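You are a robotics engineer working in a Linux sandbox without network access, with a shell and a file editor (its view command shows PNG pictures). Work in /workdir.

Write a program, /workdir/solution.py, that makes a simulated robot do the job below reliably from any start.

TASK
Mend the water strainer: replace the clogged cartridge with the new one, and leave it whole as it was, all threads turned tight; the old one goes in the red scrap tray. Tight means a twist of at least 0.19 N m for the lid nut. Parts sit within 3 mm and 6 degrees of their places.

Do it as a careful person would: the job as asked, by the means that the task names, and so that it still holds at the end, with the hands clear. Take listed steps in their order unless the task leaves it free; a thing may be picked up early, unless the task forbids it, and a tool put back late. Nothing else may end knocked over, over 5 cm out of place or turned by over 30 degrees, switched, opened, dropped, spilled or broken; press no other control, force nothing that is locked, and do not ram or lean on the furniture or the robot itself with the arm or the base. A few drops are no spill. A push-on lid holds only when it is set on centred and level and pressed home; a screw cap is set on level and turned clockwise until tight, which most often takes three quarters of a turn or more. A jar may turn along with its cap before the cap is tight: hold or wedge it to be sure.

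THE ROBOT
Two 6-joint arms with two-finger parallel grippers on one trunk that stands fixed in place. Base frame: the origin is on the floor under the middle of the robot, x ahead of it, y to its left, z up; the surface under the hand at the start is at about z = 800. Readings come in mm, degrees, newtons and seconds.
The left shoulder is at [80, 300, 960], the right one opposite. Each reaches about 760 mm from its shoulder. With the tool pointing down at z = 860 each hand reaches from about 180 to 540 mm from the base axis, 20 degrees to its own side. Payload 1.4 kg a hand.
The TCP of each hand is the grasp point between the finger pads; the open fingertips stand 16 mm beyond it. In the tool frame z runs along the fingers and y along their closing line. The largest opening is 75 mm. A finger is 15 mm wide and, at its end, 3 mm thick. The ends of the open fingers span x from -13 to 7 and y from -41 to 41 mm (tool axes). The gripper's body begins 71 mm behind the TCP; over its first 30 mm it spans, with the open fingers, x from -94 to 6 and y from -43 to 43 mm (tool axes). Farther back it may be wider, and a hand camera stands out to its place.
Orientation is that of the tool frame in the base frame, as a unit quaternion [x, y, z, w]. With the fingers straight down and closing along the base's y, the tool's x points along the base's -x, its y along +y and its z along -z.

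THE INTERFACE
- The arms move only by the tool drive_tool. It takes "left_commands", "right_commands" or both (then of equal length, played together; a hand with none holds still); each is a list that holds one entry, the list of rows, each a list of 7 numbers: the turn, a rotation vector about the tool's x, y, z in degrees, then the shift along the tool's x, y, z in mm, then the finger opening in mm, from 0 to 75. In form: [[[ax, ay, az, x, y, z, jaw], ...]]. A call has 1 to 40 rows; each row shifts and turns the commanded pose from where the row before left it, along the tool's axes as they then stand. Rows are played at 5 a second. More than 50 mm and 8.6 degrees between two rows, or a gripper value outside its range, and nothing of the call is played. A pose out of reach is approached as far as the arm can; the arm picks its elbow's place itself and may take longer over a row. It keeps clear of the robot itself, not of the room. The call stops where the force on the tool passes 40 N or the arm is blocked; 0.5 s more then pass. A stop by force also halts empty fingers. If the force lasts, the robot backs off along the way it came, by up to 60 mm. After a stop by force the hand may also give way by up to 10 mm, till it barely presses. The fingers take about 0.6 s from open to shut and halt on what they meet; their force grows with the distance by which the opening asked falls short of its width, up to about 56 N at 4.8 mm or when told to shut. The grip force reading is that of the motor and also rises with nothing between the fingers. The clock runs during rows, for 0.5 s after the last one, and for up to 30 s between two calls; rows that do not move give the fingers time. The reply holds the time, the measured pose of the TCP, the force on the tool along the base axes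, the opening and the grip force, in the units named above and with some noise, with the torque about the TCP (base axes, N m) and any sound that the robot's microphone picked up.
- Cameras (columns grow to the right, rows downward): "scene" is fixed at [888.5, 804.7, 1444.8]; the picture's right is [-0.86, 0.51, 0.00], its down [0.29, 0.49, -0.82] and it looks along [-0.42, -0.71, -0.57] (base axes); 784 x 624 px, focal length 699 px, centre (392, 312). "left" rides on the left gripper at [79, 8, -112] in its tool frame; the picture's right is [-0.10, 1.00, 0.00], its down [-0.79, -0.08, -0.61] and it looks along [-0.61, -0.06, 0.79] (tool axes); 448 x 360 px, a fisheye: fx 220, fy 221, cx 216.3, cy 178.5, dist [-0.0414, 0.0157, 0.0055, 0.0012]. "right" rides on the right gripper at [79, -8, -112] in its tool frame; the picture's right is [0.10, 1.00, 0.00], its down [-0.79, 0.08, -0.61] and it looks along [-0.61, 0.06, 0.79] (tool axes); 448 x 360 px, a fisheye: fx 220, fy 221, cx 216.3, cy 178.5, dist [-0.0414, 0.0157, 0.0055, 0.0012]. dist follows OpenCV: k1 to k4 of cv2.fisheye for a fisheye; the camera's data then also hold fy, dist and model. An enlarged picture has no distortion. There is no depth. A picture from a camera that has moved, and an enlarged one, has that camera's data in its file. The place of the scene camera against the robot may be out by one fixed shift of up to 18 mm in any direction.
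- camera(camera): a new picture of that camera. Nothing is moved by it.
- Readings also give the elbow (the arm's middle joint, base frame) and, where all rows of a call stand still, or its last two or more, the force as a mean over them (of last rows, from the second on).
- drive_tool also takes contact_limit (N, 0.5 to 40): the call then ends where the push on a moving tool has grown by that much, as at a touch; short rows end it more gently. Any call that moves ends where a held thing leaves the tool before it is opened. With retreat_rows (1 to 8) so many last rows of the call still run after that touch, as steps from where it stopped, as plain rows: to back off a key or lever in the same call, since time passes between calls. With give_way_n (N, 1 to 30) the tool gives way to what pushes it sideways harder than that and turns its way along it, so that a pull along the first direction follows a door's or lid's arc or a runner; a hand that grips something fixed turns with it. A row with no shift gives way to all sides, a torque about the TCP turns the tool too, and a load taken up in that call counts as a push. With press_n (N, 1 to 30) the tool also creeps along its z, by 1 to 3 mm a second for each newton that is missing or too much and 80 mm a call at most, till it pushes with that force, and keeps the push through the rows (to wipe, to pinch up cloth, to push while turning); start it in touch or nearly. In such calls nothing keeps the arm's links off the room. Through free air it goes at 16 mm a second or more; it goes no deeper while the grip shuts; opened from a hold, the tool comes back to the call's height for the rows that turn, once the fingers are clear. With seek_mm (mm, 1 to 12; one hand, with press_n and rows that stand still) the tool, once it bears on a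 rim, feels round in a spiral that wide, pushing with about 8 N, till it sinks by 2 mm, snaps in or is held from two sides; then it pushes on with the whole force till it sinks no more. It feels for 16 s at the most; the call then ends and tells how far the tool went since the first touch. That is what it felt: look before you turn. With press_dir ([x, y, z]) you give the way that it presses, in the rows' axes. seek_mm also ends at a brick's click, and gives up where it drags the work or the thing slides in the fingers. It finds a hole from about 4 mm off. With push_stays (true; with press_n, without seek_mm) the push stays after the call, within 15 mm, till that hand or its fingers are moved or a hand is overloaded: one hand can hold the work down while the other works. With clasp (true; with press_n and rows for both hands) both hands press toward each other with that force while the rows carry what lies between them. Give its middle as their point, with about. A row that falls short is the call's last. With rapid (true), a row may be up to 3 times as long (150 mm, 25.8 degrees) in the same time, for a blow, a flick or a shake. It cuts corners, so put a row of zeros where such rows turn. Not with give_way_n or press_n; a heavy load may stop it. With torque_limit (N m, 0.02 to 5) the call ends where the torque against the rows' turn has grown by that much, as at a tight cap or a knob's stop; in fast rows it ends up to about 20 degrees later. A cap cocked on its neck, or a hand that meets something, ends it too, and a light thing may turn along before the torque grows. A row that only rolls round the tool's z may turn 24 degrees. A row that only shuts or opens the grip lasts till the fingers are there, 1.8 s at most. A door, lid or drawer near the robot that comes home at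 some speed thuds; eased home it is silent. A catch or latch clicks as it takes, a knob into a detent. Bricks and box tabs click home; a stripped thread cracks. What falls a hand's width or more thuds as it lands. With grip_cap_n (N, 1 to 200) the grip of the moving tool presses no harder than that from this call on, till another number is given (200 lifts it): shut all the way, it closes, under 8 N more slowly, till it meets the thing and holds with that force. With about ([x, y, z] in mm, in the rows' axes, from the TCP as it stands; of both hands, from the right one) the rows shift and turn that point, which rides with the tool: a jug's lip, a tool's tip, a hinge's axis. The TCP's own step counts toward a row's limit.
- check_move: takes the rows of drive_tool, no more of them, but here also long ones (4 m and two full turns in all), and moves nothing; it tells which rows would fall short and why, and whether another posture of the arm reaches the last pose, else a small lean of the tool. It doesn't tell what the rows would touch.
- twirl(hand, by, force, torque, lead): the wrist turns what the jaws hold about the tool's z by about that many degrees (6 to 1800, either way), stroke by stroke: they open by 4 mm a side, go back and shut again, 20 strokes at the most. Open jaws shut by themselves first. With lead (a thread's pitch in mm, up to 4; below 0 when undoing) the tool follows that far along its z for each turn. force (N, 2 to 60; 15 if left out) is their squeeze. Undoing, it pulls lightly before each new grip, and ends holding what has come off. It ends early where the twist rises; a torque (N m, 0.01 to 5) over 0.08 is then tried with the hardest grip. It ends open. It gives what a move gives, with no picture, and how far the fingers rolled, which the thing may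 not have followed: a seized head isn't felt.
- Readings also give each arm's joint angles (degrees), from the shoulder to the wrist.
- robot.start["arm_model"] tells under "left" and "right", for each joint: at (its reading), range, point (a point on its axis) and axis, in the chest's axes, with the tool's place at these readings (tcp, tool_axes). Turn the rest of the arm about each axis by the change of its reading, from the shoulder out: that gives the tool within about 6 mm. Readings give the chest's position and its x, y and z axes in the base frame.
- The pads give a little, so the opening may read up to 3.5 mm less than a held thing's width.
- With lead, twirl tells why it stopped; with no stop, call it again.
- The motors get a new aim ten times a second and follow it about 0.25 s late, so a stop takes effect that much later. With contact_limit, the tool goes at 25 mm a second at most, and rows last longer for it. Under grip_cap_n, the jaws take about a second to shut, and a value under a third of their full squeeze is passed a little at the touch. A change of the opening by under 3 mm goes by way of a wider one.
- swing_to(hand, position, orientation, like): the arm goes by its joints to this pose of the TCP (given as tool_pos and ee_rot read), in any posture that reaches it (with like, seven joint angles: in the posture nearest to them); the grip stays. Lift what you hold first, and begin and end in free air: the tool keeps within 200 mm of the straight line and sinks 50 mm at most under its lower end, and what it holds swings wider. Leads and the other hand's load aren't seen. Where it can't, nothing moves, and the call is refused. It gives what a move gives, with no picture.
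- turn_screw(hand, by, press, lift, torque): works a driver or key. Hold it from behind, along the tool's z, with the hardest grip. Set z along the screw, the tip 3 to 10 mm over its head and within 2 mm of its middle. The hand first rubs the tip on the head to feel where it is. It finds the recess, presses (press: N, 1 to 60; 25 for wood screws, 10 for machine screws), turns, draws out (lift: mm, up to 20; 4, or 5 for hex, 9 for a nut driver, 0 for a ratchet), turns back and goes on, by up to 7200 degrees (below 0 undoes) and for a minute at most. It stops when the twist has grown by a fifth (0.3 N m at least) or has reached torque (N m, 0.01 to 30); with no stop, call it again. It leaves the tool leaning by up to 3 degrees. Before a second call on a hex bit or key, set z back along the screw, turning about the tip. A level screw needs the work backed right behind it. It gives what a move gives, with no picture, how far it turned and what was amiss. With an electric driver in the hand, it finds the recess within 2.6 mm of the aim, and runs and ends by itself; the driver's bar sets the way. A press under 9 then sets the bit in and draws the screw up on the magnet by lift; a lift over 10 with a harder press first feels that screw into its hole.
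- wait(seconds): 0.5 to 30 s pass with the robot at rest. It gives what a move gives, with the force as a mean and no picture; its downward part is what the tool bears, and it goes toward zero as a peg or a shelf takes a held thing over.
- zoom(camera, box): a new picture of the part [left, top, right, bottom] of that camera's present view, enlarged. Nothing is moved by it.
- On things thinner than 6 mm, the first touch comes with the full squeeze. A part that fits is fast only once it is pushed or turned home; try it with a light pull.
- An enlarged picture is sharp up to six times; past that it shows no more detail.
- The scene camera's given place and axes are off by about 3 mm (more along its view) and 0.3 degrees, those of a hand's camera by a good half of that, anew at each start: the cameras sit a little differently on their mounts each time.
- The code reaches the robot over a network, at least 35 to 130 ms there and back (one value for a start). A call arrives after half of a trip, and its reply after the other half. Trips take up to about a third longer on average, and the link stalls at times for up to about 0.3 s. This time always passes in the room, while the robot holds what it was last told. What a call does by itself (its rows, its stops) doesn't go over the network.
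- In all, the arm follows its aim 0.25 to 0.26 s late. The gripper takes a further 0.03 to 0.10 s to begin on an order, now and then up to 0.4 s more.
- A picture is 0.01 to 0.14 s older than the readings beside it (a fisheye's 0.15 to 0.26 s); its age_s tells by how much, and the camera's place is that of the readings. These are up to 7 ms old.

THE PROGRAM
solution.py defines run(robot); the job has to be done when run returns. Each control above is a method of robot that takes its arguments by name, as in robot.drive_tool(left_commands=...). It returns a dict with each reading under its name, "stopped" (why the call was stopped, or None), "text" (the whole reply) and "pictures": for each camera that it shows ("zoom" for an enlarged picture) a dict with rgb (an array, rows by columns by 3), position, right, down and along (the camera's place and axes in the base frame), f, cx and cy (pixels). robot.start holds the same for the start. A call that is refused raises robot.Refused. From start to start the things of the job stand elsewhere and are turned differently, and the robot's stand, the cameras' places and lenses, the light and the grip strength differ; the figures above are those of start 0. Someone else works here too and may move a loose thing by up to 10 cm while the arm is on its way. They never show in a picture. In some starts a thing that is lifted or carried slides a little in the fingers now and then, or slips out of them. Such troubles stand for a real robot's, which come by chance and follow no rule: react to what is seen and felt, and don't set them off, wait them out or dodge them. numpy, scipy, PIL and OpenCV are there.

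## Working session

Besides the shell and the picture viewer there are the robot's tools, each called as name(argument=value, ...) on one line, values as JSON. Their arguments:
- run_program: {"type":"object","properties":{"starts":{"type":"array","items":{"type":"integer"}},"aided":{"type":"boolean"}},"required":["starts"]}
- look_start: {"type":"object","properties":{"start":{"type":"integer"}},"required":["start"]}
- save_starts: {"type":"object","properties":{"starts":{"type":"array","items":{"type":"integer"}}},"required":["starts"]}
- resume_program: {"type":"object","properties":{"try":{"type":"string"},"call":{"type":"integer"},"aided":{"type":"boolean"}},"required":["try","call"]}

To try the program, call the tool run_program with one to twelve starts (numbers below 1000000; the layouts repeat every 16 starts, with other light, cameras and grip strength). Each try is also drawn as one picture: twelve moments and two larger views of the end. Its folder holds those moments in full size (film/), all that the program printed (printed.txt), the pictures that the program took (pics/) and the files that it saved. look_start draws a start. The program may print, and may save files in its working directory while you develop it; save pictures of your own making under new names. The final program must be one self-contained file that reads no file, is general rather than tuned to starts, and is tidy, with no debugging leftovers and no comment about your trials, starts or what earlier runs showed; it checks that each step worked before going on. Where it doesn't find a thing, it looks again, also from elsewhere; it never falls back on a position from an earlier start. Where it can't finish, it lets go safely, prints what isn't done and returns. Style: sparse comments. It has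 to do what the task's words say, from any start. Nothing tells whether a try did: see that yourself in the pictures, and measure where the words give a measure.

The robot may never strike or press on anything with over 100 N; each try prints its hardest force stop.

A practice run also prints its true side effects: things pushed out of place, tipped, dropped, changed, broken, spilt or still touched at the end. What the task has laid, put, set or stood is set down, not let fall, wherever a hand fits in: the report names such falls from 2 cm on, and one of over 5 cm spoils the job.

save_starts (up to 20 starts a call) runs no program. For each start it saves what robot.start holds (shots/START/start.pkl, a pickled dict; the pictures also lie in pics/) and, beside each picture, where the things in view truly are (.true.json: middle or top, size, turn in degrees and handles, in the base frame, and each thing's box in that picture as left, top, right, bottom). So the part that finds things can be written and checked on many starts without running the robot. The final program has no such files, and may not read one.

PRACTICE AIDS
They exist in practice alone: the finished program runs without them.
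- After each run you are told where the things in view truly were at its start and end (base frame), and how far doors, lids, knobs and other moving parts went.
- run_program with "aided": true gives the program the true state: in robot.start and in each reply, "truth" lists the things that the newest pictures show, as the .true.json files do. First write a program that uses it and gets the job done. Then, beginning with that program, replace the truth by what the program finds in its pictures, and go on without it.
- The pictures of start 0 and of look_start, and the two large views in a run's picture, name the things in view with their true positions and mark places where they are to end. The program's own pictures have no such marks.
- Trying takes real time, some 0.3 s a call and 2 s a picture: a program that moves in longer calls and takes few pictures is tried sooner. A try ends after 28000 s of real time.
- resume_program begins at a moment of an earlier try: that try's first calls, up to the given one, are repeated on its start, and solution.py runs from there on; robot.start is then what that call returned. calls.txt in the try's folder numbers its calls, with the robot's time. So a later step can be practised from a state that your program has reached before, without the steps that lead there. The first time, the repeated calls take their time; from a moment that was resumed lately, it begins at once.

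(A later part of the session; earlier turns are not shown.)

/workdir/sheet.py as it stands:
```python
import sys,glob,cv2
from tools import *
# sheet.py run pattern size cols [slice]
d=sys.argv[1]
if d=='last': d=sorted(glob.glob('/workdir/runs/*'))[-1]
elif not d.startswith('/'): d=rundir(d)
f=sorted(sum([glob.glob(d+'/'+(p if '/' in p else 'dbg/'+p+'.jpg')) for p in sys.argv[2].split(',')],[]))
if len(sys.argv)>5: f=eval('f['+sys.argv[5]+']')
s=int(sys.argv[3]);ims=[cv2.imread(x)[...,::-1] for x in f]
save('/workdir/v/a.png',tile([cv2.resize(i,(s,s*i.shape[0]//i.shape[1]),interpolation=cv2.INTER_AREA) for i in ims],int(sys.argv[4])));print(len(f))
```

run_program(starts=[321,322,323,324,326,327,329,334], aided=true)

```text
start 321: the program ran to its end; ended at 605 s after 328 calls; force stops 0; side effects: none; picture: runs/031_start321/film.png
truly, at the start (base frame, mm): strainer body middle [436.0, -58.0, 830.0], turned -61.0 degrees; new cartridge middle [543.0, -93.0, 825.0], turned 14.0 degrees; strainer lid middle [436.0, -58.0, 854.0], turned -61.0 degrees; lid nut middle [409.0, -9.0, 858.0], turned -61.0 degrees; lid nut middle [463.0, -107.0, 858.0], turned -61.0 degrees; red scrap tray top [511.0, 146.0, 804.0], turned -94.0 degrees; strainer leaflet middle [465.0, 450.0, 933.0], turned -85.0 degrees; scrap tray middle [511.0, 146.0, 815.0], turned -94.0 degrees; spares board middle [463.0, -309.0, 810.0], turned -94.0 degrees; silver sample puck middle [670.0, 300.0, 812.0], turned -90.0 degrees; red sample puck middle [660.0, 190.0, 812.0], turned -90.0 degrees; table top drawer middle [486.0, 425.0, 646.0], slid to 0.0 (shut 0.0, open 340.0)
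truly, at the end (base frame, mm): strainer body middle [436.0, -58.0, 830.0], turned -61.0 degrees; new cartridge middle [543.0, -93.0, 825.0], turned 14.0 degrees; strainer lid middle [436.0, -58.0, 854.0], turned -61.0 degrees; lid nut middle [409.0, -9.0, 858.0], turned -61.0 degrees; lid nut middle [357.0, -441.0, 808.0], turned 163.0 degrees; red scrap tray top [511.0, 146.0, 804.0], turned -94.0 degrees; spares board middle [463.0, -309.0, 810.0], turned -94.0 degrees; strainer leaflet middle [465.0, 450.0, 933.0], turned -85.0 degrees; scrap tray middle [511.0, 146.0, 815.0], turned -94.0 degrees; x-ray lamp middle [614.0, -550.0, 885.0], turned -90.0 degrees; left shutter lamp middle [652.0, -473.0, 885.0], turned -90.0 degrees
truly, parts that move: table top drawer slides from 0 (shut) to 340 (open) mm: 0 at the start, 0 to 0 on the way, 0 at the end; right shutter button slides from 0 (shut) to 3 (open) mm: -0 at the start, -0 to -0 on the way, -0 at the end; scan button slides from 0 (shut) to 3 (open) mm: -0 at the start, -0 to -0 on the way, -0 at the end; cold stream switch turns from 0 (shut) to 90 (open) degrees: 90 at the start, 90 to 90 on the way, 90 at the end; voltage dial turns from 0 (shut) to 270 (open) degrees: 270 at the start, 270 to 270 on the way, 270 at the end; left shutter button slides from 0 (shut) to 3 (open) mm: -0 at the start, -0 to -0 on the way, -0 at the end; x-ray off button slides from 0 (shut) to 3 (open) mm: -0 at the start, -0 to -0 on the way, -0 at the end; generator selector turns from 0 (shut) to 90 (open) degrees: 90 at the start, 90 to 90 on the way, 90 at the end
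The strainer is mended.

start 322: the program ran to its end; ended at 551 s after 301 calls; force stops 0; side effects: none; picture: runs/031_start322/film.png
truly, at the start (base frame, mm): strainer body middle [441.0, -23.0, 830.0], turned -125.0 degrees; new cartridge middle [297.0, 33.0, 825.0], turned 166.0 degrees; strainer lid middle [441.0, -23.0, 854.0], turned -125.0 degrees; lid nut middle [474.0, 23.0, 858.0], turned -125.0 degrees; lid nut middle [409.0, -68.0, 858.0], turned -125.0 degrees; red scrap tray top [405.0, 155.0, 804.0], turned -90.0 degrees; scrap tray middle [405.0, 155.0, 815.0], turned -90.0 degrees; spares board middle [366.0, -258.0, 810.0], turned -73.0 degrees; white sample pin middle [540.0, 183.0, 831.0], turned -90.0 degrees; strainer leaflet middle [365.0, 448.0, 933.0], turned -92.0 degrees; yellow sample pin middle [548.0, 207.0, 831.0], turned -90.0 degrees; red sample pin middle [560.0, 169.0, 831.0], turned -90.0 degrees; red sample puck middle [560.0, 190.0, 812.0], turned -90.0 degrees; green sample pin middle [572.0, 207.0, 831.0], turned -90.0 degrees; blue sample pin middle [580.0, 183.0, 831.0], turned -90.0 degrees; green sample pin middle [570.0, 279.0, 831.0], turned -90.0 degrees
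truly, at the end (base frame, mm): strainer body middle [441.0, -23.0, 830.0], turned -125.0 degrees; new cartridge middle [297.0, 33.0, 825.0], turned 166.0 degrees; strainer lid middle [441.0, -23.0, 854.0], turned -125.0 degrees; lid nut middle [474.0, 23.0, 858.0], turned -125.0 degrees; lid nut middle [499.0, -23.0, 808.0], turned -59.0 degrees; red scrap tray top [405.0, 155.0, 804.0], turned -90.0 degrees; strainer leaflet middle [365.0, 448.0, 933.0], turned -92.0 degrees; spares board middle [366.0, -258.0, 810.0], turned -73.0 degrees; scrap tray middle [405.0, 155.0, 815.0], turned -90.0 degrees; left shutter lamp middle [552.0, -473.0, 885.0], turned -90.0 degrees; x-ray lamp middle [513.0, -550.0, 885.0], turned -90.0 degrees; tool head middle [555.0, -254.0, 825.0], turned 147.0 degrees; white sample pin middle [540.0, 183.0, 831.0], turned -90.0 degrees; yellow sample pin middle [548.0, 207.0, 831.0], turned -90.0 degrees; green sample pin middle [570.0, 279.0, 831.0], turned -90.0 degrees; silver sample puck middle [570.0, 300.0, 812.0], turned -90.0 degrees
truly, parts that move: right shutter button slides from 0 (shut) to 3 (open) mm: -0 at the start, -0 to -0 on the way, -0 at the end; left shutter button slides from 0 (shut) to 3 (open) mm: -0 at the start, -0 to -0 on the way, -0 at the end; scan button slides from 0 (shut) to 3 (open) mm: -0 at the start, -0 to -0 on the way, -0 at the end; x-ray off button slides from 0 (shut) to 3 (open) mm: -0 at the start, -0 to -0 on the way, -0 at the end
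The strainer is mended.

start 323: the program ran to its end; ended at 794 s after 456 calls; force stops 0; side effects: none; picture: runs/031_start323/film.png
truly, at the start (base frame, mm): strainer body middle [450.0, -50.0, 830.0], turned -91.0 degrees; new cartridge middle [527.0, -233.0, 825.0], turned -114.0 degrees; strainer lid middle [450.0, -50.0, 854.0], turned -91.0 degrees; lid nut middle [451.0, 6.0, 858.0], turned -91.0 degrees; lid nut middle [448.0, -106.0, 858.0], turned -91.0 degrees; red scrap tray top [435.0, 131.0, 804.0], turned -89.0 degrees; scrap tray middle [435.0, 131.0, 815.0], turned -89.0 degrees; spares board middle [396.0, -315.0, 810.0], turned -90.0 degrees; x-ray lamp middle [564.0, -550.0, 885.0], turned -90.0 degrees; right shutter lamp middle [549.0, -626.0, 885.0], turned -90.0 degrees; left shutter lamp middle [602.0, -473.0, 885.0], turned -90.0 degrees; strainer leaflet middle [401.0, 443.0, 933.0], turned -89.0 degrees; white sample pin middle [590.0, 184.0, 831.0], turned -90.0 degrees; yellow sample pin middle [598.0, 207.0, 831.0], turned -90.0 degrees; red sample pin middle [610.0, 169.0, 831.0], turned -90.0 degrees; red sample puck middle [610.0, 190.0, 812.0], turned -90.0 degrees
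truly, at the end (base frame, mm): strainer body middle [450.0, -50.0, 830.0], turned -91.0 degrees; new cartridge middle [527.0, -233.0, 825.0], turned -114.0 degrees; strainer lid middle [450.0, -50.0, 854.0], turned -91.0 degrees; lid nut middle [451.0, 6.0, 858.0], turned -91.0 degrees; lid nut middle [304.0, -167.0, 808.0], turned -174.0 degrees; red scrap tray top [435.0, 131.0, 804.0], turned -89.0 degrees; strainer leaflet middle [401.0, 443.0, 933.0], turned -89.0 degrees; spares board middle [396.0, -315.0, 810.0], turned -90.0 degrees; scrap tray middle [435.0, 131.0, 815.0], turned -89.0 degrees; left shutter lamp middle [602.0, -473.0, 885.0], turned -90.0 degrees; x-ray lamp middle [564.0, -550.0, 885.0], turned -90.0 degrees; white sample pin middle [590.0, 184.0, 831.0], turned -90.0 degrees; yellow sample pin middle [598.0, 207.0, 831.0], turned -90.0 degrees; tool head middle [605.0, -254.0, 825.0], turned 147.0 degrees; table top drawer middle [436.0, 425.0, 646.0], slid to 0.0 (shut 0.0, open 340.0); green sample pin middle [620.0, 279.0, 831.0], turned -90.0 degrees
truly, parts that move: table top drawer slides from 0 (shut) to 340 (open) mm: 0 at the start, 0 to 0 on the way, 0 at the end; right shutter button slides from 0 (shut) to 3 (open) mm: -0 at the start, -0 to -0 on the way, -0 at the end; left shutter button slides from 0 (shut) to 3 (open) mm: -0 at the start, -0 to -0 on the way, -0 at the end; scan button slides from 0 (shut) to 3 (open) mm: -0 at the start, -0 to -0 on the way, -0 at the end; x-ray off button slides from 0 (shut) to 3 (open) mm: -0 at the start, -0 to -0 on the way, -0 at the end; cold stream switch turns from 0 (shut) to 90 (open) degrees: 90 at the start, 90 to 90 on the way, 90 at the end
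The strainer is mended.

start 324: the program ran to its end; ended at 926 s after 478 calls; force stops 0; side effects: none; picture: runs/031_start324/film.png
truly, at the start (base frame, mm): strainer body middle [462.0, -107.0, 830.0], turned -99.0 degrees; new cartridge middle [312.0, -47.0, 825.0], turned -160.0 degrees; strainer lid middle [462.0, -107.0, 854.0], turned -99.0 degrees; lid nut middle [470.0, -52.0, 858.0], turned -99.0 degrees; lid nut middle [453.0, -162.0, 858.0], turned -99.0 degrees; red scrap tray top [371.0, 102.0, 804.0], turned -97.0 degrees; strainer leaflet middle [361.0, 402.0, 933.0], turned -96.0 degrees; scrap tray middle [371.0, 102.0, 815.0], turned -97.0 degrees; spares board middle [392.0, -352.0, 810.0], turned -89.0 degrees; x-ray lamp middle [513.0, -600.0, 885.0], turned -90.0 degrees; green sample pin middle [570.0, 229.0, 831.0], turned -90.0 degrees; left shutter lamp middle [552.0, -523.0, 885.0], turned -90.0 degrees; silver sample puck middle [570.0, 250.0, 812.0], turned -90.0 degrees; yellow sample pin middle [548.0, 157.0, 831.0], turned -90.0 degrees; right shutter lamp middle [498.0, -676.0, 885.0], turned -90.0 degrees; white sample pin middle [540.0, 133.0, 831.0], turned -90.0 degrees
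truly, at the end (base frame, mm): strainer body middle [462.0, -107.0, 830.0], turned -99.0 degrees; new cartridge middle [258.0, 23.0, 825.0], turned -160.0 degrees; strainer lid middle [462.0, -107.0, 854.0], turned -99.0 degrees; lid nut middle [470.0, -52.0, 858.0], turned -99.0 degrees; lid nut middle [378.0, -216.0, 808.0], turned 27.0 degrees; red scrap tray top [371.0, 102.0, 804.0], turned -97.0 degrees; strainer leaflet middle [361.0, 402.0, 933.0], turned -96.0 degrees; spares board middle [392.0, -352.0, 810.0], turned -89.0 degrees; scrap tray middle [371.0, 102.0, 815.0], turned -97.0 degrees; tool head middle [555.0, -304.0, 825.0], turned 147.0 degrees; left shutter lamp middle [552.0, -523.0, 885.0], turned -90.0 degrees; x-ray lamp middle [513.0, -600.0, 885.0], turned -90.0 degrees; green sample pin middle [570.0, 229.0, 831.0], turned -90.0 degrees; yellow sample pin middle [548.0, 157.0, 831.0], turned -90.0 degrees; silver sample puck middle [570.0, 250.0, 812.0], turned -90.0 degrees; white sample pin middle [540.0, 133.0, 831.0], turned -90.0 degrees
truly, parts that move: table top drawer slides from 0 (shut) to 340 (open) mm: 0 at the start, 0 to 0 on the way, 0 at the end; right shutter button slides from 0 (shut) to 3 (open) mm: -0 at the start, -0 to -0 on the way, -0 at the end; left shutter button slides from 0 (shut) to 3 (open) mm: -0 at the start, -0 to -0 on the way, -0 at the end; scan button slides from 0 (shut) to 3 (open) mm: -0 at the start, -0 to -0 on the way, -0 at the end; voltage dial turns from 0 (shut) to 270 (open) degrees: 270 at the start, 270 to 270 on the way, 270 at the end; x-ray off button slides from 0 (shut) to 3 (open) mm: -0 at the start, -0 to -0 on the way, -0 at the end; cold stream switch turns from 0 (shut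) to 90 (open) degrees: 90 at the start, 90 to 90 on the way, 90 at the end; generator selector turns from 0 (shut) to 90 (open) degrees: 90 at the start, 90 to 90 on the way, 90 at the end
The strainer is mended.

start 326: the program ran to its end; ended at 483 s after 242 calls; force stops 0; side effects: none; picture: runs/031_start326/film.png
truly, at the start (base frame, mm): strainer body middle [430.0, 13.0, 830.0], turned -109.0 degrees; new cartridge middle [527.0, -182.0, 825.0], turned 171.0 degrees; strainer lid middle [430.0, 13.0, 854.0], turned -109.0 degrees; lid nut middle [448.0, 65.0, 858.0], turned -109.0 degrees; lid nut middle [411.0, -40.0, 858.0], turned -109.0 degrees; red scrap tray top [415.0, 208.0, 804.0], turned -88.0 degrees; scrap tray middle [415.0, 208.0, 815.0], turned -88.0 degrees; spares board middle [403.0, -239.0, 810.0], turned -82.0 degrees; white sample pin middle [590.0, 234.0, 831.0], turned -90.0 degrees; tool head middle [605.0, -204.0, 825.0], turned 147.0 degrees; red sample pin middle [610.0, 219.0, 831.0], turned -90.0 degrees; yellow sample pin middle [598.0, 257.0, 831.0], turned -90.0 degrees; red sample puck middle [610.0, 240.0, 812.0], turned -90.0 degrees; blue sample pin middle [630.0, 234.0, 831.0], turned -90.0 degrees; green sample pin middle [622.0, 257.0, 831.0], turned -90.0 degrees
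truly, at the end (base frame, mm): strainer body middle [430.0, 13.0, 830.0], turned -109.0 degrees; new cartridge middle [527.0, -182.0, 825.0], turned 171.0 degrees; strainer lid middle [430.0, 13.0, 854.0], turned -109.0 degrees; lid nut middle [448.0, 65.0, 858.0], turned -109.0 degrees; lid nut middle [342.0, -442.0, 808.0], turned -53.0 degrees; red scrap tray top [415.0, 208.0, 804.0], turned -88.0 degrees; spares board middle [403.0, -239.0, 810.0], turned -82.0 degrees; scrap tray middle [415.0, 208.0, 815.0], turned -88.0 degrees; strainer leaflet middle [409.0, 513.0, 933.0], turned -92.0 degrees; x-ray lamp middle [564.0, -500.0, 885.0], turned -90.0 degrees; left shutter lamp middle [602.0, -423.0, 885.0], turned -90.0 degrees; right shutter lamp middle [549.0, -576.0, 885.0], turned -90.0 degrees; white sample pin middle [590.0, 234.0, 831.0], turned -90.0 degrees; yellow sample pin middle [598.0, 257.0, 831.0], turned -90.0 degrees; red sample pin middle [610.0, 219.0, 831.0], turned -90.0 degrees; green sample pin middle [620.0, 329.0, 831.0], turned -90.0 degrees
truly, parts that move: right shutter button slides from 0 (shut) to 3 (open) mm: -0 at the start, -0 to -0 on the way, -0 at the end; scan button slides from 0 (shut) to 3 (open) mm: -0 at the start, -0 to -0 on the way, -0 at the end; left shutter button slides from 0 (shut) to 3 (open) mm: -0 at the start, -0 to -0 on the way, -0 at the end; x-ray off button slides from 0 (shut) to 3 (open) mm: -0 at the start, -0 to -0 on the way, -0 at the end; left mirror knob turns from -150 (shut) to 150 (open) degrees: 0 at the start, 0 to 0 on the way, 0 at the end
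The strainer is mended.

start 327: the program ran to its end; ended at 774 s after 469 calls; force stops 0; side effects: none; picture: runs/031_start327/film.png
truly, at the start (base frame, mm): strainer body middle [432.0, 11.0, 830.0], turned -70.0 degrees; new cartridge middle [456.0, -204.0, 831.0], turned -73.0 degrees; strainer lid middle [432.0, 11.0, 854.0], turned -70.0 degrees; lid nut middle [413.0, 64.0, 858.0], turned -70.0 degrees; lid nut middle [451.0, -41.0, 858.0], turned -70.0 degrees; red scrap tray top [409.0, 205.0, 804.0], turned -92.0 degrees; spares board middle [430.0, -274.0, 810.0], turned -73.0 degrees; left shutter lamp middle [602.0, -423.0, 885.0], turned -90.0 degrees; tool head middle [605.0, -204.0, 825.0], turned 147.0 degrees; x-ray lamp middle [564.0, -500.0, 885.0], turned -90.0 degrees; scrap tray middle [409.0, 205.0, 815.0], turned -92.0 degrees; right shutter lamp middle [549.0, -576.0, 885.0], turned -90.0 degrees; left mirror knob middle [690.0, -437.0, 1039.0], turned to 0.0 degrees (shut -150.0, open 150.0); scan button middle [738.0, -100.0, 863.0], slid to -0.0 (shut 0.0, open 3.0); white sample pin middle [590.0, 234.0, 831.0], turned -90.0 degrees; red sample pin middle [610.0, 219.0, 831.0], turned -90.0 degrees
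truly, at the end (base frame, mm): strainer body middle [432.0, 11.0, 830.0], turned -70.0 degrees; new cartridge middle [456.0, -204.0, 831.0], turned -73.0 degrees; strainer lid middle [432.0, 11.0, 854.0], turned -70.0 degrees; lid nut middle [413.0, 64.0, 858.0], turned -70.0 degrees; lid nut middle [398.0, -134.0, 808.0], turned 100.0 degrees; red scrap tray top [409.0, 205.0, 804.0], turned -92.0 degrees; spares board middle [430.0, -274.0, 810.0], turned -73.0 degrees; strainer leaflet middle [418.0, 500.0, 933.0], turned -91.0 degrees; scrap tray middle [409.0, 205.0, 815.0], turned -92.0 degrees; x-ray lamp middle [564.0, -500.0, 885.0], turned -90.0 degrees; right shutter lamp middle [549.0, -576.0, 885.0], turned -90.0 degrees; white sample pin middle [590.0, 234.0, 831.0], turned -90.0 degrees; yellow sample pin middle [598.0, 257.0, 831.0], turned -90.0 degrees; tool head middle [605.0, -204.0, 825.0], turned 147.0 degrees; green sample pin middle [620.0, 329.0, 831.0], turned -90.0 degrees; red sample pin middle [610.0, 219.0, 831.0], turned -90.0 degrees
truly, parts that move: left mirror knob turns from -150 (shut) to 150 (open) degrees: 0 at the start, 0 to 0 on the way, 0 at the end; scan button slides from 0 (shut) to 3 (open) mm: -0 at the start, -0 to -0 on the way, -0 at the end; right shutter button slides from 0 (shut) to 3 (open) mm: -0 at the start, -0 to -0 on the way, -0 at the end; left shutter button slides from 0 (shut) to 3 (open) mm: -0 at the start, -0 to -0 on the way, -0 at the end; x-ray off button slides from 0 (shut) to 3 (open) mm: -0 at the start, -0 to -0 on the way, -0 at the end; voltage dial turns from 0 (shut) to 270 (open) degrees: 270 at the start, 270 to 270 on the way, 270 at the end
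The strainer is mended.

start 329: the program ran to its end; ended at 536 s after 301 calls; force stops 0; side effects: none; picture: runs/031_start329/film.png
truly, at the start (base frame, mm): strainer body middle [361.0, 25.0, 830.0], turned -29.0 degrees; new cartridge middle [479.0, -139.0, 825.0], turned 15.0 degrees; strainer lid middle [361.0, 25.0, 854.0], turned -29.0 degrees; lid nut middle [312.0, 52.0, 858.0], turned -29.0 degrees; lid nut middle [410.0, -2.0, 858.0], turned -29.0 degrees; red scrap tray top [411.0, 198.0, 804.0], turned -88.0 degrees; spares board middle [328.0, -168.0, 810.0], turned -90.0 degrees; scrap tray middle [411.0, 198.0, 815.0], turned -88.0 degrees; tool head middle [555.0, -204.0, 825.0], turned 147.0 degrees; white sample pin middle [540.0, 233.0, 831.0], turned -90.0 degrees; red sample pin middle [560.0, 219.0, 831.0], turned -90.0 degrees; yellow sample pin middle [548.0, 257.0, 831.0], turned -90.0 degrees; red sample puck middle [560.0, 240.0, 812.0], turned -90.0 degrees; blue sample pin middle [580.0, 233.0, 831.0], turned -90.0 degrees; green sample pin middle [572.0, 257.0, 831.0], turned -90.0 degrees; strainer leaflet middle [358.0, 495.0, 933.0], turned -88.0 degrees
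truly, at the end (base frame, mm): strainer body middle [361.0, 25.0, 830.0], turned -29.0 degrees; new cartridge middle [479.0, -139.0, 825.0], turned 15.0 degrees; strainer lid middle [361.0, 25.0, 854.0], turned -29.0 degrees; lid nut middle [312.0, 52.0, 858.0], turned -29.0 degrees; lid nut middle [275.0, -26.0, 808.0], turned 19.0 degrees; red scrap tray top [411.0, 198.0, 804.0], turned -88.0 degrees; strainer leaflet middle [358.0, 495.0, 933.0], turned -88.0 degrees; spares board middle [328.0, -168.0, 810.0], turned -90.0 degrees; scrap tray middle [411.0, 198.0, 815.0], turned -88.0 degrees; x-ray lamp middle [513.0, -500.0, 885.0], turned -90.0 degrees; left shutter lamp middle [552.0, -423.0, 885.0], turned -90.0 degrees; right shutter lamp middle [499.0, -576.0, 885.0], turned -90.0 degrees; white sample pin middle [540.0, 233.0, 831.0], turned -90.0 degrees; yellow sample pin middle [548.0, 257.0, 831.0], turned -90.0 degrees; red sample pin middle [560.0, 219.0, 831.0], turned -90.0 degrees; green sample pin middle [570.0, 329.0, 831.0], turned -90.0 degrees
truly, parts that move: right shutter button slides from 0 (shut) to 3 (open) mm: -0 at the start, -0 to -0 on the way, -0 at the end; left shutter button slides from 0 (shut) to 3 (open) mm: -0 at the start, -0 to -0 on the way, -0 at the end; scan button slides from 0 (shut) to 3 (open) mm: -0 at the start, -0 to -0 on the way, -0 at the end; x-ray off button slides from 0 (shut) to 3 (open) mm: -0 at the start, -0 to -0 on the way, -0 at the end; voltage dial turns from 0 (shut) to 270 (open) degrees: 270 at the start, 270 to 270 on the way, 270 at the end; cold stream switch turns from 0 (shut) to 90 (open) degrees: 90 at the start, 90 to 90 on the way, 90 at the end; left mirror knob turns from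 -150 (shut) to 150 (open) degrees: 0 at the start, 0 to 0 on the way, 0 at the end
The strainer is mended.

start 334: the program ran to its end; ended at 552 s after 297 calls; force stops 0; side effects: none; picture: runs/031_start334/film.png
truly, at the start (base frame, mm): strainer body middle [375.0, 6.0, 830.0], turned -107.0 degrees; new cartridge middle [464.0, 20.0, 825.0], turned 3.0 degrees; strainer lid middle [375.0, 6.0, 854.0], turned -107.0 degrees; lid nut middle [392.0, 60.0, 858.0], turned -107.0 degrees; lid nut middle [359.0, -47.0, 858.0], turned -107.0 degrees; red scrap tray top [341.0, 218.0, 804.0], turned -91.0 degrees; spares board middle [383.0, -274.0, 810.0], turned -103.0 degrees; left shutter lamp middle [552.0, -423.0, 885.0], turned -90.0 degrees; tool head middle [555.0, -204.0, 825.0], turned 147.0 degrees; x-ray lamp middle [514.0, -500.0, 885.0], turned -90.0 degrees; scrap tray middle [341.0, 218.0, 815.0], turned -91.0 degrees; right shutter lamp middle [499.0, -576.0, 885.0], turned -90.0 degrees; left mirror knob middle [640.0, -437.0, 1039.0], turned to 0.0 degrees (shut -150.0, open 150.0); scan button middle [688.0, -100.0, 863.0], slid to -0.0 (shut 0.0, open 3.0); white sample pin middle [540.0, 234.0, 831.0], turned -90.0 degrees; red sample pin middle [560.0, 219.0, 831.0], turned -90.0 degrees
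truly, at the end (base frame, mm): strainer body middle [375.0, 6.0, 830.0], turned -107.0 degrees; new cartridge middle [484.0, 29.0, 825.0], turned -7.0 degrees; strainer lid middle [375.0, 6.0, 854.0], turned -107.0 degrees; lid nut middle [392.0, 60.0, 858.0], turned -107.0 degrees; lid nut middle [419.0, -126.0, 808.0], turned 42.0 degrees; red scrap tray top [341.0, 218.0, 804.0], turned -91.0 degrees; scrap tray middle [341.0, 218.0, 815.0], turned -91.0 degrees; spares board middle [383.0, -274.0, 810.0], turned -103.0 degrees; strainer leaflet middle [371.0, 513.0, 933.0], turned -91.0 degrees; left shutter lamp middle [552.0, -423.0, 885.0], turned -90.0 degrees; x-ray lamp middle [514.0, -500.0, 885.0], turned -90.0 degrees; right shutter lamp middle [499.0, -576.0, 885.0], turned -90.0 degrees; white sample pin middle [540.0, 234.0, 831.0], turned -90.0 degrees; yellow sample pin middle [548.0, 257.0, 831.0], turned -90.0 degrees; tool head middle [555.0, -204.0, 825.0], turned 147.0 degrees; red sample pin middle [560.0, 219.0, 831.0], turned -90.0 degrees
truly, parts that move: left mirror knob turns from -150 (shut) to 150 (open) degrees: 0 at the start, 0 to 0 on the way, 0 at the end; scan button slides from 0 (shut) to 3 (open) mm: -0 at the start, -0 to -0 on the way, -0 at the end; right shutter button slides from 0 (shut) to 3 (open) mm: -0 at the start, -0 to -0 on the way, -0 at the end; left shutter button slides from 0 (shut) to 3 (open) mm: -0 at the start, -0 to -0 on the way, -0 at the end; voltage dial turns from 0 (shut) to 270 (open) degrees: 270 at the start, 270 to 270 on the way, 270 at the end
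The strainer is mended.
```

```bash
cd /workdir; for d in runs/031*; do echo "== $d"; grep "TROUBLE\|LOST\|RESTORED\|FAILED\|STOP\| pick " $d/out.txt | grep -v "let fall" | sed 's/lid nut //g; s/a nut //' | cut -c1-125 | head -40; done
```

```text
== runs/031_start321
[83|149] pick 0 10 -0
[94|166] LOST [463.7 -21.8 879.9] [539, -17, 808] y-66 t180 | [409, -9, 858] y-61 t0 | [539, -17, 808] y-66 t180
[99|170] pick 0 10 0
[103|174] pick 180 20 -0
[121|208] pick 180 46 -0
[145|246] pick 0 10 0
[164|290] RESTORED 0 140 s [409, -9, 858] y-61 t0 | [342, -211, 808] y-9 t0
[164|290] pick 0 10 -0
[175|306] LOST [ 580.5 -137.3  882.1] [638, -121, 808] y-139 t180 | [409, -9, 858] y-61 t0 | [638, -121, 808] y-139 t180
[180|310] pick 0 20 30
[184|315] pick 180 30 15
[195|339] TROUBLE Trouble('the fingers do not get round the part') settle_on:1358 < pick:1437 < fetch:1456 < both:1924
[201|347] pick 180 30 15
[213|371] TROUBLE Trouble('the fingers do not get round the part') settle_on:1358 < pick:1437 < fetch:1456 < both:1924
[219|379] pick 180 30 15
[251|433] pick 180 46 -25
[255|442] pick 0 10 15
[258|450] pick 180 46 -25
[262|459] pick 0 10 15
[265|467] pick 180 46 -25
[269|477] pick 0 10 15
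[272|484] TROUBLE Trouble('is not where it was') pick:1434 < fetch:1456 < both:1924
[278|492] pick 180 46 -25
[282|502] pick 0 10 15
[285|509] pick 180 46 -25
[289|518] pick 0 10 15
[292|526] pick 180 46 -25
[296|535] pick 0 10 15
[299|542] TROUBLE Trouble('is not where it was') pick:1434 < fetch:1456 < both:1924
[305|550] pick 180 46 -25
[309|559] pick 0 10 15
[312|566] pick 180 46 -25
[316|576] pick 0 10 15
[319|583] pick 180 46 -25
[323|592] pick 0 10 15
[326|600] TROUBLE Trouble('is not where it was') pick:1434 < fetch:1456 < both:1924
[326|600] FAILED 180 310 s [409, -9, 858] y-61 t0 | [357, -441, 808] y163 t180
== runs/031_start322
[80|143] pick 0 10 -0
[91|158] LOST [496.  -20.9 876. ] [499, -23, 808] y-59 t0 | [474, 23, 858] y-125 t0 | [499, -23, 808] y-59 t0
[94|159] pick 0 15 -60
[141|248] pick 45 25 19
[179|323] pick 45 10 -72
[231|403] pick 0 15 -75
[271|482] pick 45 30 -26
[299|548] FAILED 45 404 s [474, 23, 858] y-125 t0 | [499, -23, 808] y-59 t0
== runs/031_start323
[83|149] pick 0 10 -0
[96|166] LOST [411.  -39.3 878.8] [387, 46, 808] y70 t0 | [451, 6, 858] y-91 t0 | [387, 46, 808] y70 t0
[99|167] pick 0 25 -45
[116|190] pick 0 25 -15
[122|210] pick 0 10 15
[140|244] RESTORED 0 95 s [451, 6, 858] y-91 t0 | [363, -174, 808] y22 t0
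[140|244] pick 0 10 -0
[153|263] LOST [503.8  -1.3 878.9] [525, 29, 813] y-155 t90 | [451, 6, 858] y-91 t0 | [525, 29, 813] y-155 t90
[159|269] pick 0 20 -30
[171|292] pick 90 20 -4
[188|331] pick 90 10 -33
[206|361] pick 90 46 -1
[227|399] pick 0 10 15
[239|422] STOP stopped in row 12 (right hand): the held thing left the tool; the commanded pose is now the measured one t: 42
[239|422] TROUBLE Trouble('a move was stopped') play:694 < drive:708 < move:720 < set_down:1497 < park:1566 < both:1924
[239|422] LOST [ 376.9 -169.3  808.1] [365, -174, 809] y56 t11 | [451, 6, 858] y-91 t0 | [365, -174, 809] y56 t11
[245|426] pick 0 10 0
[264|456] RESTORED 0 212 s [451, 6, 858] y-91 t0 | [308, -166, 808] y60 t0
[264|456] pick 0 10 15
[275|472] LOST [413.8 -15.8 876. ] [384, -52, 808] y-143 t180 | [451, 6, 858] y-91 t0 | [384, -52, 808] y-143 t180
[278|472] pick 0 25 -45
[283|477] pick 180 10 -45
[301|513] pick 180 46 -0
[333|557] pick 0 10 75
[351|604] RESTORED 0 149 s [451, 6, 858] y-91 t0 | [305, -165, 808] y176 t0
[351|604] pick 0 10 15
[362|620] LOST [522.2 -26.6 879.8] [575, -25, 813] y-48 t90 | [451, 6, 858] y-91 t0 | [575, -25, 813] y-48 t90
[367|625] pick 0 20 -15
[371|629] pick 90 35 14
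[394|678] pick 90 10 85
[414|718] pick 90 46 -80
[435|760] pick 0 10 15
[454|790] RESTORED 0 186 s [451, 6, 858] y-91 t0 | [304, -167, 808] y-174 t0
== runs/031_start324
[82|147] pick 0 10 -0
[95|163] LOST [361.9 -58.1 879.9] [409, -52, 808] y-20 t180 | [470, -52, 858] y-99 t0 | [409, -52, 808] y-20 t180
[98|164] pick 0 10 0
[102|167] pick 180 25 -30
[118|204] pick 180 25 -90
[136|244] pick 180 10 -45
[152|280] pick 180 46 -0
[170|314] pick 0 25 -90
[189|357] RESTORED 0 211 s [470, -52, 858] y-99 t0 | [383, -50, 808] y-165 t0
[189|357] pick 0 10 -0
[202|375] LOST [508.4 -89.9 874.2] [546, -74, 808] y52 t180 | [470, -52, 858] y-99 t0 | [546, -74, 808] y52 t180
[205|376] pick 0 10 -30
[209|380] pick 180 20 15
[230|421] pick 180 10 -15
[248|455] pick 180 46 -0
[270|492] pick 0 25 -75
[293|538] RESTORED 0 180 s [470, -52, 858] y-99 t0 | [382, -51, 808] y-172 t0
[293|538] pick 0 10 -0
[304|553] LOST [ 511.9 -136.8  873.9] [559, -115, 808] y47 t180 | [470, -52, 858] y-99 t0 | [559, -115, 808] y47 t180
[310|558] pick 0 10 -30
[314|563] pick 180 15 0
[333|600] pick 180 46 -50
[337|610] pick 0 10 0
[340|618] pick 180 10 15
[356|649] pick 180 46 -50
[360|659] pick 0 10 0
[363|666] pick 180 46 -50
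[367|676] pick 0 10 0
[370|684] pick 180 46 -50
[374|694] pick 0 10 0
[377|701] TROUBLE Trouble('is not where it was') pick:1434 < fetch:1456 < both:1924
[381|705] pick 180 46 -50
[385|715] pick 0 10 0
[388|722] pick 180 46 -50
[392|732] pick 0 10 0
[395|740] pick 180 46 -50
[399|749] pick 0 10 0
[402|757] TROUBLE Trouble('is not where it was') pick:1434 < fetch:1456 < both:1924
[406|760] pick 180 46 -50
[410|770] pick 0 10 0
== runs/031_start326
[86|154] pick 0 10 15
[97|170] LOST [508.8  56.3 878.8] [546, 93, 808] y44 t180 | [448, 65, 858] y-109 t0 | [546, 93, 808] y44 t180
[107|182] pick 0 15 15
[112|195] pick 180 40 30
[127|229] STOP None t: 228.6
[127|229] TROUBLE Trouble('a move was stopped') play:694 < drive:708 < move:720 < set_down:1497 < park:1566 < fetch:1459 < bo
[141|250] pick 180 46 -25
[145|259] pick 0 10 15
[148|266] pick 180 46 -25
[152|276] pick 0 10 15
[155|284] pick 180 46 -25
[159|294] pick 0 10 15
[162|301] TROUBLE Trouble('is not where it was') pick:1434 < fetch:1456 < both:1924
[167|308] pick 180 46 -25
[171|318] pick 0 10 15
[174|325] pick 180 46 -25
[178|335] pick 0 10 15
[181|343] pick 180 46 -25
[185|353] pick 0 10 15
[188|360] TROUBLE Trouble('is not where it was') pick:1434 < fetch:1456 < both:1924
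[193|367] pick 180 46 -25
[197|376] pick 0 10 15
[200|384] pick 180 46 -25
[204|394] pick 0 10 15
[207|401] pick 180 46 -25
[211|411] pick 0 10 15
[214|418] TROUBLE Trouble('is not where it was') pick:1434 < fetch:1456 < both:1924
[219|426] pick 180 46 -25
[223|435] pick 0 10 15
[226|443] pick 180 46 -25
[230|452] pick 0 10 15
[233|460] pick 180 46 -25
[237|470] pick 0 10 15
[240|477] TROUBLE Trouble('is not where it was') pick:1434 < fetch:1456 < both:1924
[240|477] FAILED 180 323 s [448, 65, 858] y-109 t0 | [342, -442, 808] y-53 t180
== runs/031_start327
[85|151] pick 0 10 -0
[96|167] LOST [471.7  49.6 879.2] [512, 115, 808] y13 t180 | [413, 64, 858] y-70 t0 | [512, 115, 808] y13 t180
[106|178] pick 0 15 75
[119|210] pick 180 35 0
[123|214] pick 180 35 -0
[129|228] TROUBLE Trouble('the fingers do not get round the part') settle_on:1358 < pick:1437 < fetch:1456 < both:1924
[135|235] pick 180 35 -60
[139|244] TROUBLE Trouble('a pose is out of reach') route:664 < move:720 < pick:1435 < fetch:1456 < both:1924
[143|250] pick 180 35 -60
[147|257] TROUBLE Trouble('a pose is out of reach') route:664 < move:720 < pick:1435 < fetch:1456 < both:1924
[151|263] pick 180 35 30
[171|299] pick 180 46 -0
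[201|344] pick 0 10 -30
[218|376] RESTORED 0 225 s [413, 64, 858] y-70 t0 | [401, -135, 808] y-121 t0
[218|376] pick 0 10 -0
[236|398] LOST [372.5  -4.7 874. ] [357, 80, 808] y145 t180 | [413, 64, 858] y-70 t0 | [357, 80, 808] y145 t180
[239|399] pick 0 25 -15
[243|402] pick 180 10 -45
[270|440] TROUBLE Trouble('the fingers do not get round the part') settle_on:1358 < pick:1437 < fetch:1456 < both:1924
[274|444] pick 180 10 -45
[305|486] TROUBLE Trouble('the fingers do not get round the part') settle_on:1358 < pick:1437 < fetch:1456 < both:1924
[309|490] pick 180 25 -45
[325|517] pick 180 46 50
[350|560] pick 90 46 -52
[371|600] pick 0 10 -45
[390|633] RESTORED 0 257 s [413, 64, 858] y-70 t0 | [401, -137, 808] y-153 t0
[390|633] pick 0 10 -0
[404|653] LOST [393.5 -50.2 876.1] [404, -138, 813] y-100 t90 | [413, 64, 858] y-70 t0 | [404, -138, 813] y-100 t90
[407|654] pick 0 25 -15
[417|657] pick 90 10 -35
[433|705] pick 90 46 -69
[450|742] pick 0 10 45
[467|770] RESTORED 0 137 s [413, 64, 858] y-70 t0 | [398, -134, 808] y100 t0
== runs/031_start329
[81|152] pick 0 10 30
[92|170] LOST [346.3 -22.8 873.1] [349, -28, 808] y-106 t0 | [312, 52, 858] y-29 t0 | [349, -28, 808] y-106 t0
[95|171] pick 0 25 15
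[115|202] RESTORED 0 50 s [312, 52, 858] y-29 t0 | [275, -25, 808] y-114 t0
[115|202] pick 0 10 15
[126|218] LOST [424.4  45.8 880.4] [491, 75, 808] y-155 t0 | [312, 52, 858] y-29 t0 | [491, 75, 808] y-155 t0
[136|230] pick 0 25 -90
[144|236] pick 0 10 0
[161|283] pick 0 20 -60
[178|316] RESTORED 0 114 s [312, 52, 858] y-29 t0 | [449, 78, 808] y-92 t0
[178|316] pick 0 10 -0
[191|334] LOST [354.9 -44.2 872.5] [364, -43, 808] y-119 t0 | [312, 52, 858] y-29 t0 | [364, -43, 808] y-119 t0
[196|338] pick 0 10 -45
[202|356] pick 45 25 39
[204|360] pick 0 25 30
[221|389] RESTORED 0 73 s [312, 52, 858] y-29 t0 | [275, -23, 808] y-137 t0
[221|389] pick 0 10 15
[232|405] LOST [473.1 -80.7 877.3] [516, 2, 808] y86 t180 | [312, 52, 858] y-29 t0 | [516, 2, 808] y86 t180
[235|406] pick 0 10 -75
[240|412] pick 180 20 0
[258|451] pick 180 46 50
[281|490] pick 0 10 -90
[299|531] RESTORED 0 142 s [312, 52, 858] y-29 t0 | [275, -26, 808] y19 t0
== runs/031_start334
[80|144] pick 0 10 -0
[91|159] LOST [407.3 -24.3 869. ] [441, 6, 808] y43 t180 | [392, 60, 858] y-107 t0 | [441, 6, 808] y43 t180
[94|160] pick 0 10 -30
[98|165] pick 180 10 -15
[117|204] pick 180 10 -0
[133|236] pick 180 10 -0
[149|268] pick 180 10 -0
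[165|299] pick 180 10 -0
[181|330] pick 180 10 -0
[197|361] pick 180 10 -0
[213|392] pick 180 10 -0
[229|424] TROUBLE Trouble('cannot be stood up') fetch:1461 < both:1924
[232|427] pick 180 10 -0
[248|457] pick 180 10 -0
[264|488] pick 180 10 -0
[280|519] pick 180 10 -0
[295|549] FAILED 180 405 s [392, 60, 858] y-107 t0 | [419, -126, 808] y42 t180
```

```bash
cd /workdir; for s in 321:244:264 326:127:150 324:326:342 334:110:135; do IFS=: read n a b <<< $s; echo == $n; awk -F'[][|]' -v a=$a -v b=$b '$2>=a && $2<=b' runs/031_start$n/out.txt | grep -v "SLOW\|sight\|MOVING\|nudge\|choose" | sed 's/a nut //' | cut -c1-125 | head -18; done; python3 sheet.py /workdir/runs/031_start326 '*_14[0-9]_ex' 300 5
```

```text
== 321
[245|424] spot 180 [ 350. -440.] 0 5
[246|427] set [ 344.9 -440.5  798.3] [ 350. -440.  800.] [-0.   0.2  1.8]
[251|433]    examine 180 0.64 0.59 0.49 0.71 [ 1.1 -0.9  0.7 -0.3 -0.7 -0. ] [ 346.1 -441.3  800.7] -26 lid nut [357, -441, 8
[251|433] pick 180 46 -25
[253|438]    examine 180 0.56 0.45 0.49 0.64 [-0.1  0.5  1.8 -0.1 -0.6 -0. ] [ 345.9 -440.9  801.8] -26 lid nut [357, -441, 8
[255|442]    examine 0 0.58 0.40 0.46 0.51 [-0.8  0.6 -2.8 -0.5 -0.2  0. ] [ 345.1 -440.3  797.2] -26 lid nut [357, -441, 808
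[255|442] pick 0 10 15
[258|450]    examine 180 0.68 0.46 0.47 0.74 [-1.  -0.3  0.4 -0.1 -0.8 -0. ] [ 344.1 -440.6  800.4] -26 lid nut [357, -441, 8
[258|450] pick 180 46 -25
[260|455]    examine 180 0.58 0.47 0.48 0.65 [ 2.4 -0.8  1.6 -0.3 -0.3  0. ] [ 346.6 -441.4  801.6] -26 lid nut [357, -441, 8
[262|459]    examine 0 0.58 0.39 0.38 0.52 [-1.6  0.5 -2.7 -0.5 -0.3  0. ] [ 344.9 -440.8  797.3] -26 lid nut [357, -441, 808
[262|459] pick 0 10 15
== 326
[127|229] STOP None t: 228.6
right joints allow a turn about the tool's z of: [130.0, -120.0]
[127|229] TROUBLE Trouble('a move was stopped') play:694 < drive:708 < move:720 < set_down:1497 < park:1566 < fetch:1459 < bo
[133|235] seek 0.86 [433.3  14.6 795.8] -108.8 1.3 ner body [430, 13, 830] y-109 t0
[133|235] spot 180 [ 337.5 -440. ] 50 5
[135|240] spot 180 [ 337.5 -440. ] 50 5
[136|244] set [ 337.4 -440.9  800.7] [ 337.5 -440.   800. ] [-0.7 -0.6  3.5]
[141|250]    examine 180 0.62 0.62 0.44 0.70 [ 1.8 -1.   0.7 -0.2 -0.7 -0. ] [ 339.1 -441.9  800.7] -27 lid nut [342, -442, 8
[141|250] pick 180 46 -25
[143|254]    examine 180 0.56 0.48 0.45 0.65 [-0.4  1.7  0.8 -0.3 -0.6  0. ] [ 338.7 -440.2  800.8] -27 lid nut [342, -442, 8
[145|259]    examine 0 0.60 0.38 0.41 0.53 [-0.7  1.  -2.9 -0.4 -0.3  0. ] [ 338.1 -439.3  797.1] -27 lid nut [342, -442, 808
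[145|259] pick 0 10 15
[148|266]    examine 180 0.70 0.47 0.46 0.75 [ 0.3 -2.3  1.5 -0.1 -0.9 -0. ] [ 338.3 -441.5  801.5] -27 lid nut [342, -442, 8
[148|266] pick 180 46 -25
[150|272]    examine 180 0.55 0.47 0.45 0.65 [ 0.6  1.1  0.3 -0.3 -0.4 -0. ] [ 338.9 -440.4  800.3] -27 lid nut [342, -442, 8
== 324
[327|589] spot 180 [ 375. -215.] 0 1
[328|595] set [ 370.  -215.2  799.1] [ 375. -215.  800.] [ 0.2 -0.6  5.2]
[333|600]    examine 180 0.74 0.46 0.44 0.80 [ 0.3 -0.2  0.4  0.5 -0.7 -0. ] [ 370.3 -215.3  800.4] 15 lid nut [375, -217, 80
[333|600] pick 180 46 -50
[335|606]    examine 180 0.57 0.44 0.37 0.69 [ 0.3 -1.6 -1.9 -0.  -0.3 -0. ] [ 370.6 -216.9  798.1] 15 lid nut [375, -217, 80
[337|610]    examine 0 0.66 0.48 0.44 0.59 [-1.5  0.8 -4.5 -0.2 -0.4  0. ] [ 369.  -216.1  795.5] 15 lid nut [375, -217, 808]
[337|610] pick 0 10 0
[340|618]    examine 180 0.74 0.48 0.46 0.80 [ 1.2 -0.6 -0.   0.3 -0.6 -0. ] [ 370.2 -216.7  800. ] 15 lid nut [375, -217, 80
[340|618] pick 180 10 15
[342|622]    examine 180 0.73 0.45 0.48 0.79 [-0.3  0.3  0.1  0.5 -0.5 -0. ] [ 370.  -216.5  800.1] 15 lid nut [375, -217, 80
== 334
[111|193] spot 180 [ 400.  -127.5] 0 1
[112|198] set [ 398.7 -128.   796.8] [ 400.  -127.5  800. ] [ 0.6 -0.3  1.4]
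[117|204]    examine 180 0.66 0.42 0.36 0.73 [ 0.   1.6  0.1  0.5 -0.6 -0. ] [ 398.7 -126.4  800.1] 27 lid nut [420, -126, 80
[117|204] pick 180 10 -0
[119|208]    examine 180 0.66 0.41 0.36 0.73 [-0.  -0.1  0.3  0.5 -0.5 -0. ] [ 398.7 -126.5  800.3] 27 lid nut [420, -126, 80
[121|213]    examine 180 0.67 0.43 0.43 0.76 [-0.1 -0.5 -1.4  0.3 -0.4 -0. ] [ 398.6 -127.   798.6] 27 lid nut [420, -126, 80
[123|217]    examine 180 0.66 [-0.1 -0.  -1.7  0.1 -0.4  0. ] [ 398.5 -127.1  798.3] 27
[123|217]    settle [ 0.1  0.4 -1.1]
[124|219] grasp 23.2 [-0.9 -0.7  0. ]
[125|221] spot 180 [ 400.  -127.5] 0 1
[127|225] spot 180 [ 400.  -127.5] 0 1
[128|230] set [ 398.1 -127.3  798. ] [ 400.  -127.5  800. ] [0.3 0.3 1.6]
[133|236]    examine 180 0.66 0.42 0.37 0.73 [ 0.1  0.2 -0.   0.5 -0.6 -0. ] [ 398.2 -127.   800. ] 27 lid nut [419, -127, 80
[133|236] pick 180 10 -0
[135|240]    examine 180 0.67 0.41 0.38 0.74 [-0.2 -0.1  0.3  0.5 -0.5 -0. ] [ 398.1 -127.1  800.3] 27 lid nut [419, -127, 80
4
```

View /workdir/v/a.png

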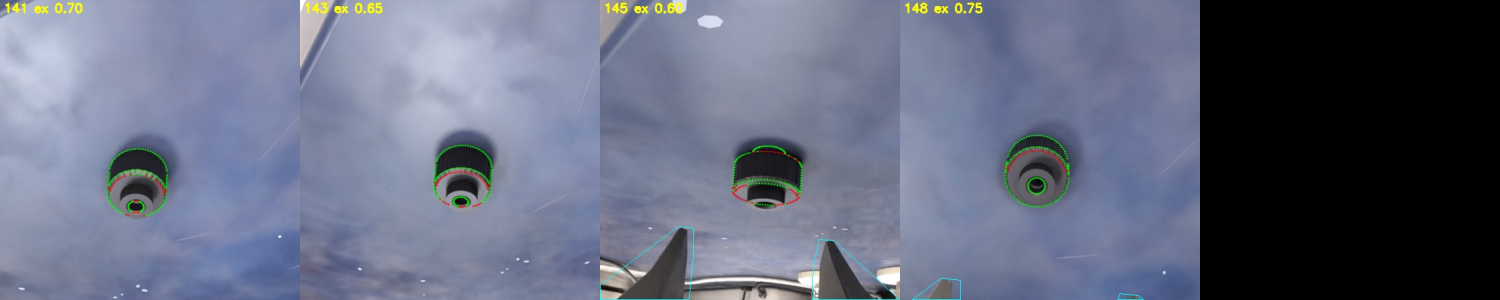

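```bash
cd /workdir; awk -F'[][|]' '$2>=91 && $2<=235' runs/031_start322/out.txt | grep -v "SLOW\|sight\|MOVING\|nudge\|choose" | sed 's/a nut //' | awk '/pick|FOUND|TROUBLE/ || /\[ ?(49|50)[0-9]\.[0-9]* +-(1|2|3)[0-9]\./' | cut -c1-120 | head -30; awk -F'[][|]' '$2>=118 && $2<=127' runs/031_start326/out.txt | cut -c1-150; grep -A6 "STOP None" runs/031_start326/out.txt | cut -c1-200 | head -3; sed -n 125,128p runs/031_start326/calls.txt | cut -c1-200; python3 sheet.py /workdir/runs/031_start322 '*_9[4-7]_ex,*_9[4-9]_over,*_1[01][0-9]_over,*_14[0-5]_ex' 300 5
```

```text
[91|158] TROUBLE Trouble('let fall') let_fall:1918 < both:1923
[91|158] LOST [496.  -20.9 876. ] lid nut [499, -23, 808] y-59 t0 | lid nut [474, 23, 858] y-125 t0 | lid nut [499, -23,
[94|159] pick 0 15 -60
[121|209]    examine 0 0.49 0.26 0.29 0.35 [-3.7  0.5 -0.5  0.3 -0.   0. ] [496.3 -22.  799.5] -0 lid nut [499, -23, 808
[135|228] FOUND 45 [536.1  38.  801.4] -160 lid nut [499, -23, 808] y-59 t0 | lid nut [474, 23, 858] y-125 t0 | lid nut 
[141|248] pick 45 25 19
[178|306] FOUND 45 [434.  -20.9 801.1] 54 lid nut [499, -23, 808] y-59 t0 | lid nut [474, 23, 858] y-125 t0 | lid nut [4
[179|323] pick 45 10 -72
[205|366]    examine 0 0.50 0.27 0.30 0.38 [-5.1  0.5 -0.4  0.3 -0.   0. ] [494.9 -22.  799.6] 0 lid nut [499, -23, 808]
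[225|403]    examine 0 0.58 0.31 0.37 0.44 [11.8 19.3  1.1  0.1  0.1 -0. ] [494.3 -23.2 801.1] 0 lid nut [499, -23, 808]
[227|403]    examine 0 0.59 0.27 0.41 0.44 [ 0.8 -4.6 -0.3  0.3 -0.   0. ] [495.8 -22.1 799.7] -0 lid nut [499, -23, 808
[231|403] FOUND 0 [495.8 -22.1 799.7] -0 lid nut [499, -23, 808] y-59 t0 | lid nut [474, 23, 858] y-125 t0 | lid nut [49
[231|403] pick 0 15 -75
[233|427]    examine 180 0.15 0.16 0.16 0.17 [ 3.  -1.9  0.2  0.2  0.2  0. ] [498.8 -24.  800.2] 0 lid nut [499, -23, 80
[118|209]    examine a nut 180 0.67 [-0.9 -1.5  1.2  0.5 -0.3 -0. ] [544.9  91.4 801.2] -0
[118|209]    settle [-1.2 -1.7 -0.8]
[119|211]    nudge [7.1 5.1 0. ] [-0.1 -1.9  3.1  5.7  4.1  0. ] [7.9 8.  5.1] [-6.6 -6.2 -4.4]
[120|211]    examine a nut 180 0.65 [-0.1  0.4  1.4  0.3 -0.3 -0. ] [544.8  91.9 801.4] -0
[120|211]    settle [0.6 0.6 1.1]
[121|212] grasp a nut 23.6 [-4.4 -3.4  0.1]
[122|215] spot a nut 180 [ 312.5 -390. ] 40 5
[126|226] spot a nut 180 [ 312.5 -390. ] 40 5
[127|229] STOP None t: 228.6
[127|229] TROUBLE Trouble('a move was stopped') play:694 < drive:708 < move:720 < set_down:1497 < park:1566 < fetch:1459 < both:1924
[127|229] STOP None t: 228.6
left_tool_pos: [237.0, 298.3, 1004.2]
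left_ee_rot: [-0.004, 0.993, -0.005, 0.118]
125 225.7 s drive_tool
126 225.8 s camera
127 228.6 s drive_tool
128 230.9 s drive_tool
6
```

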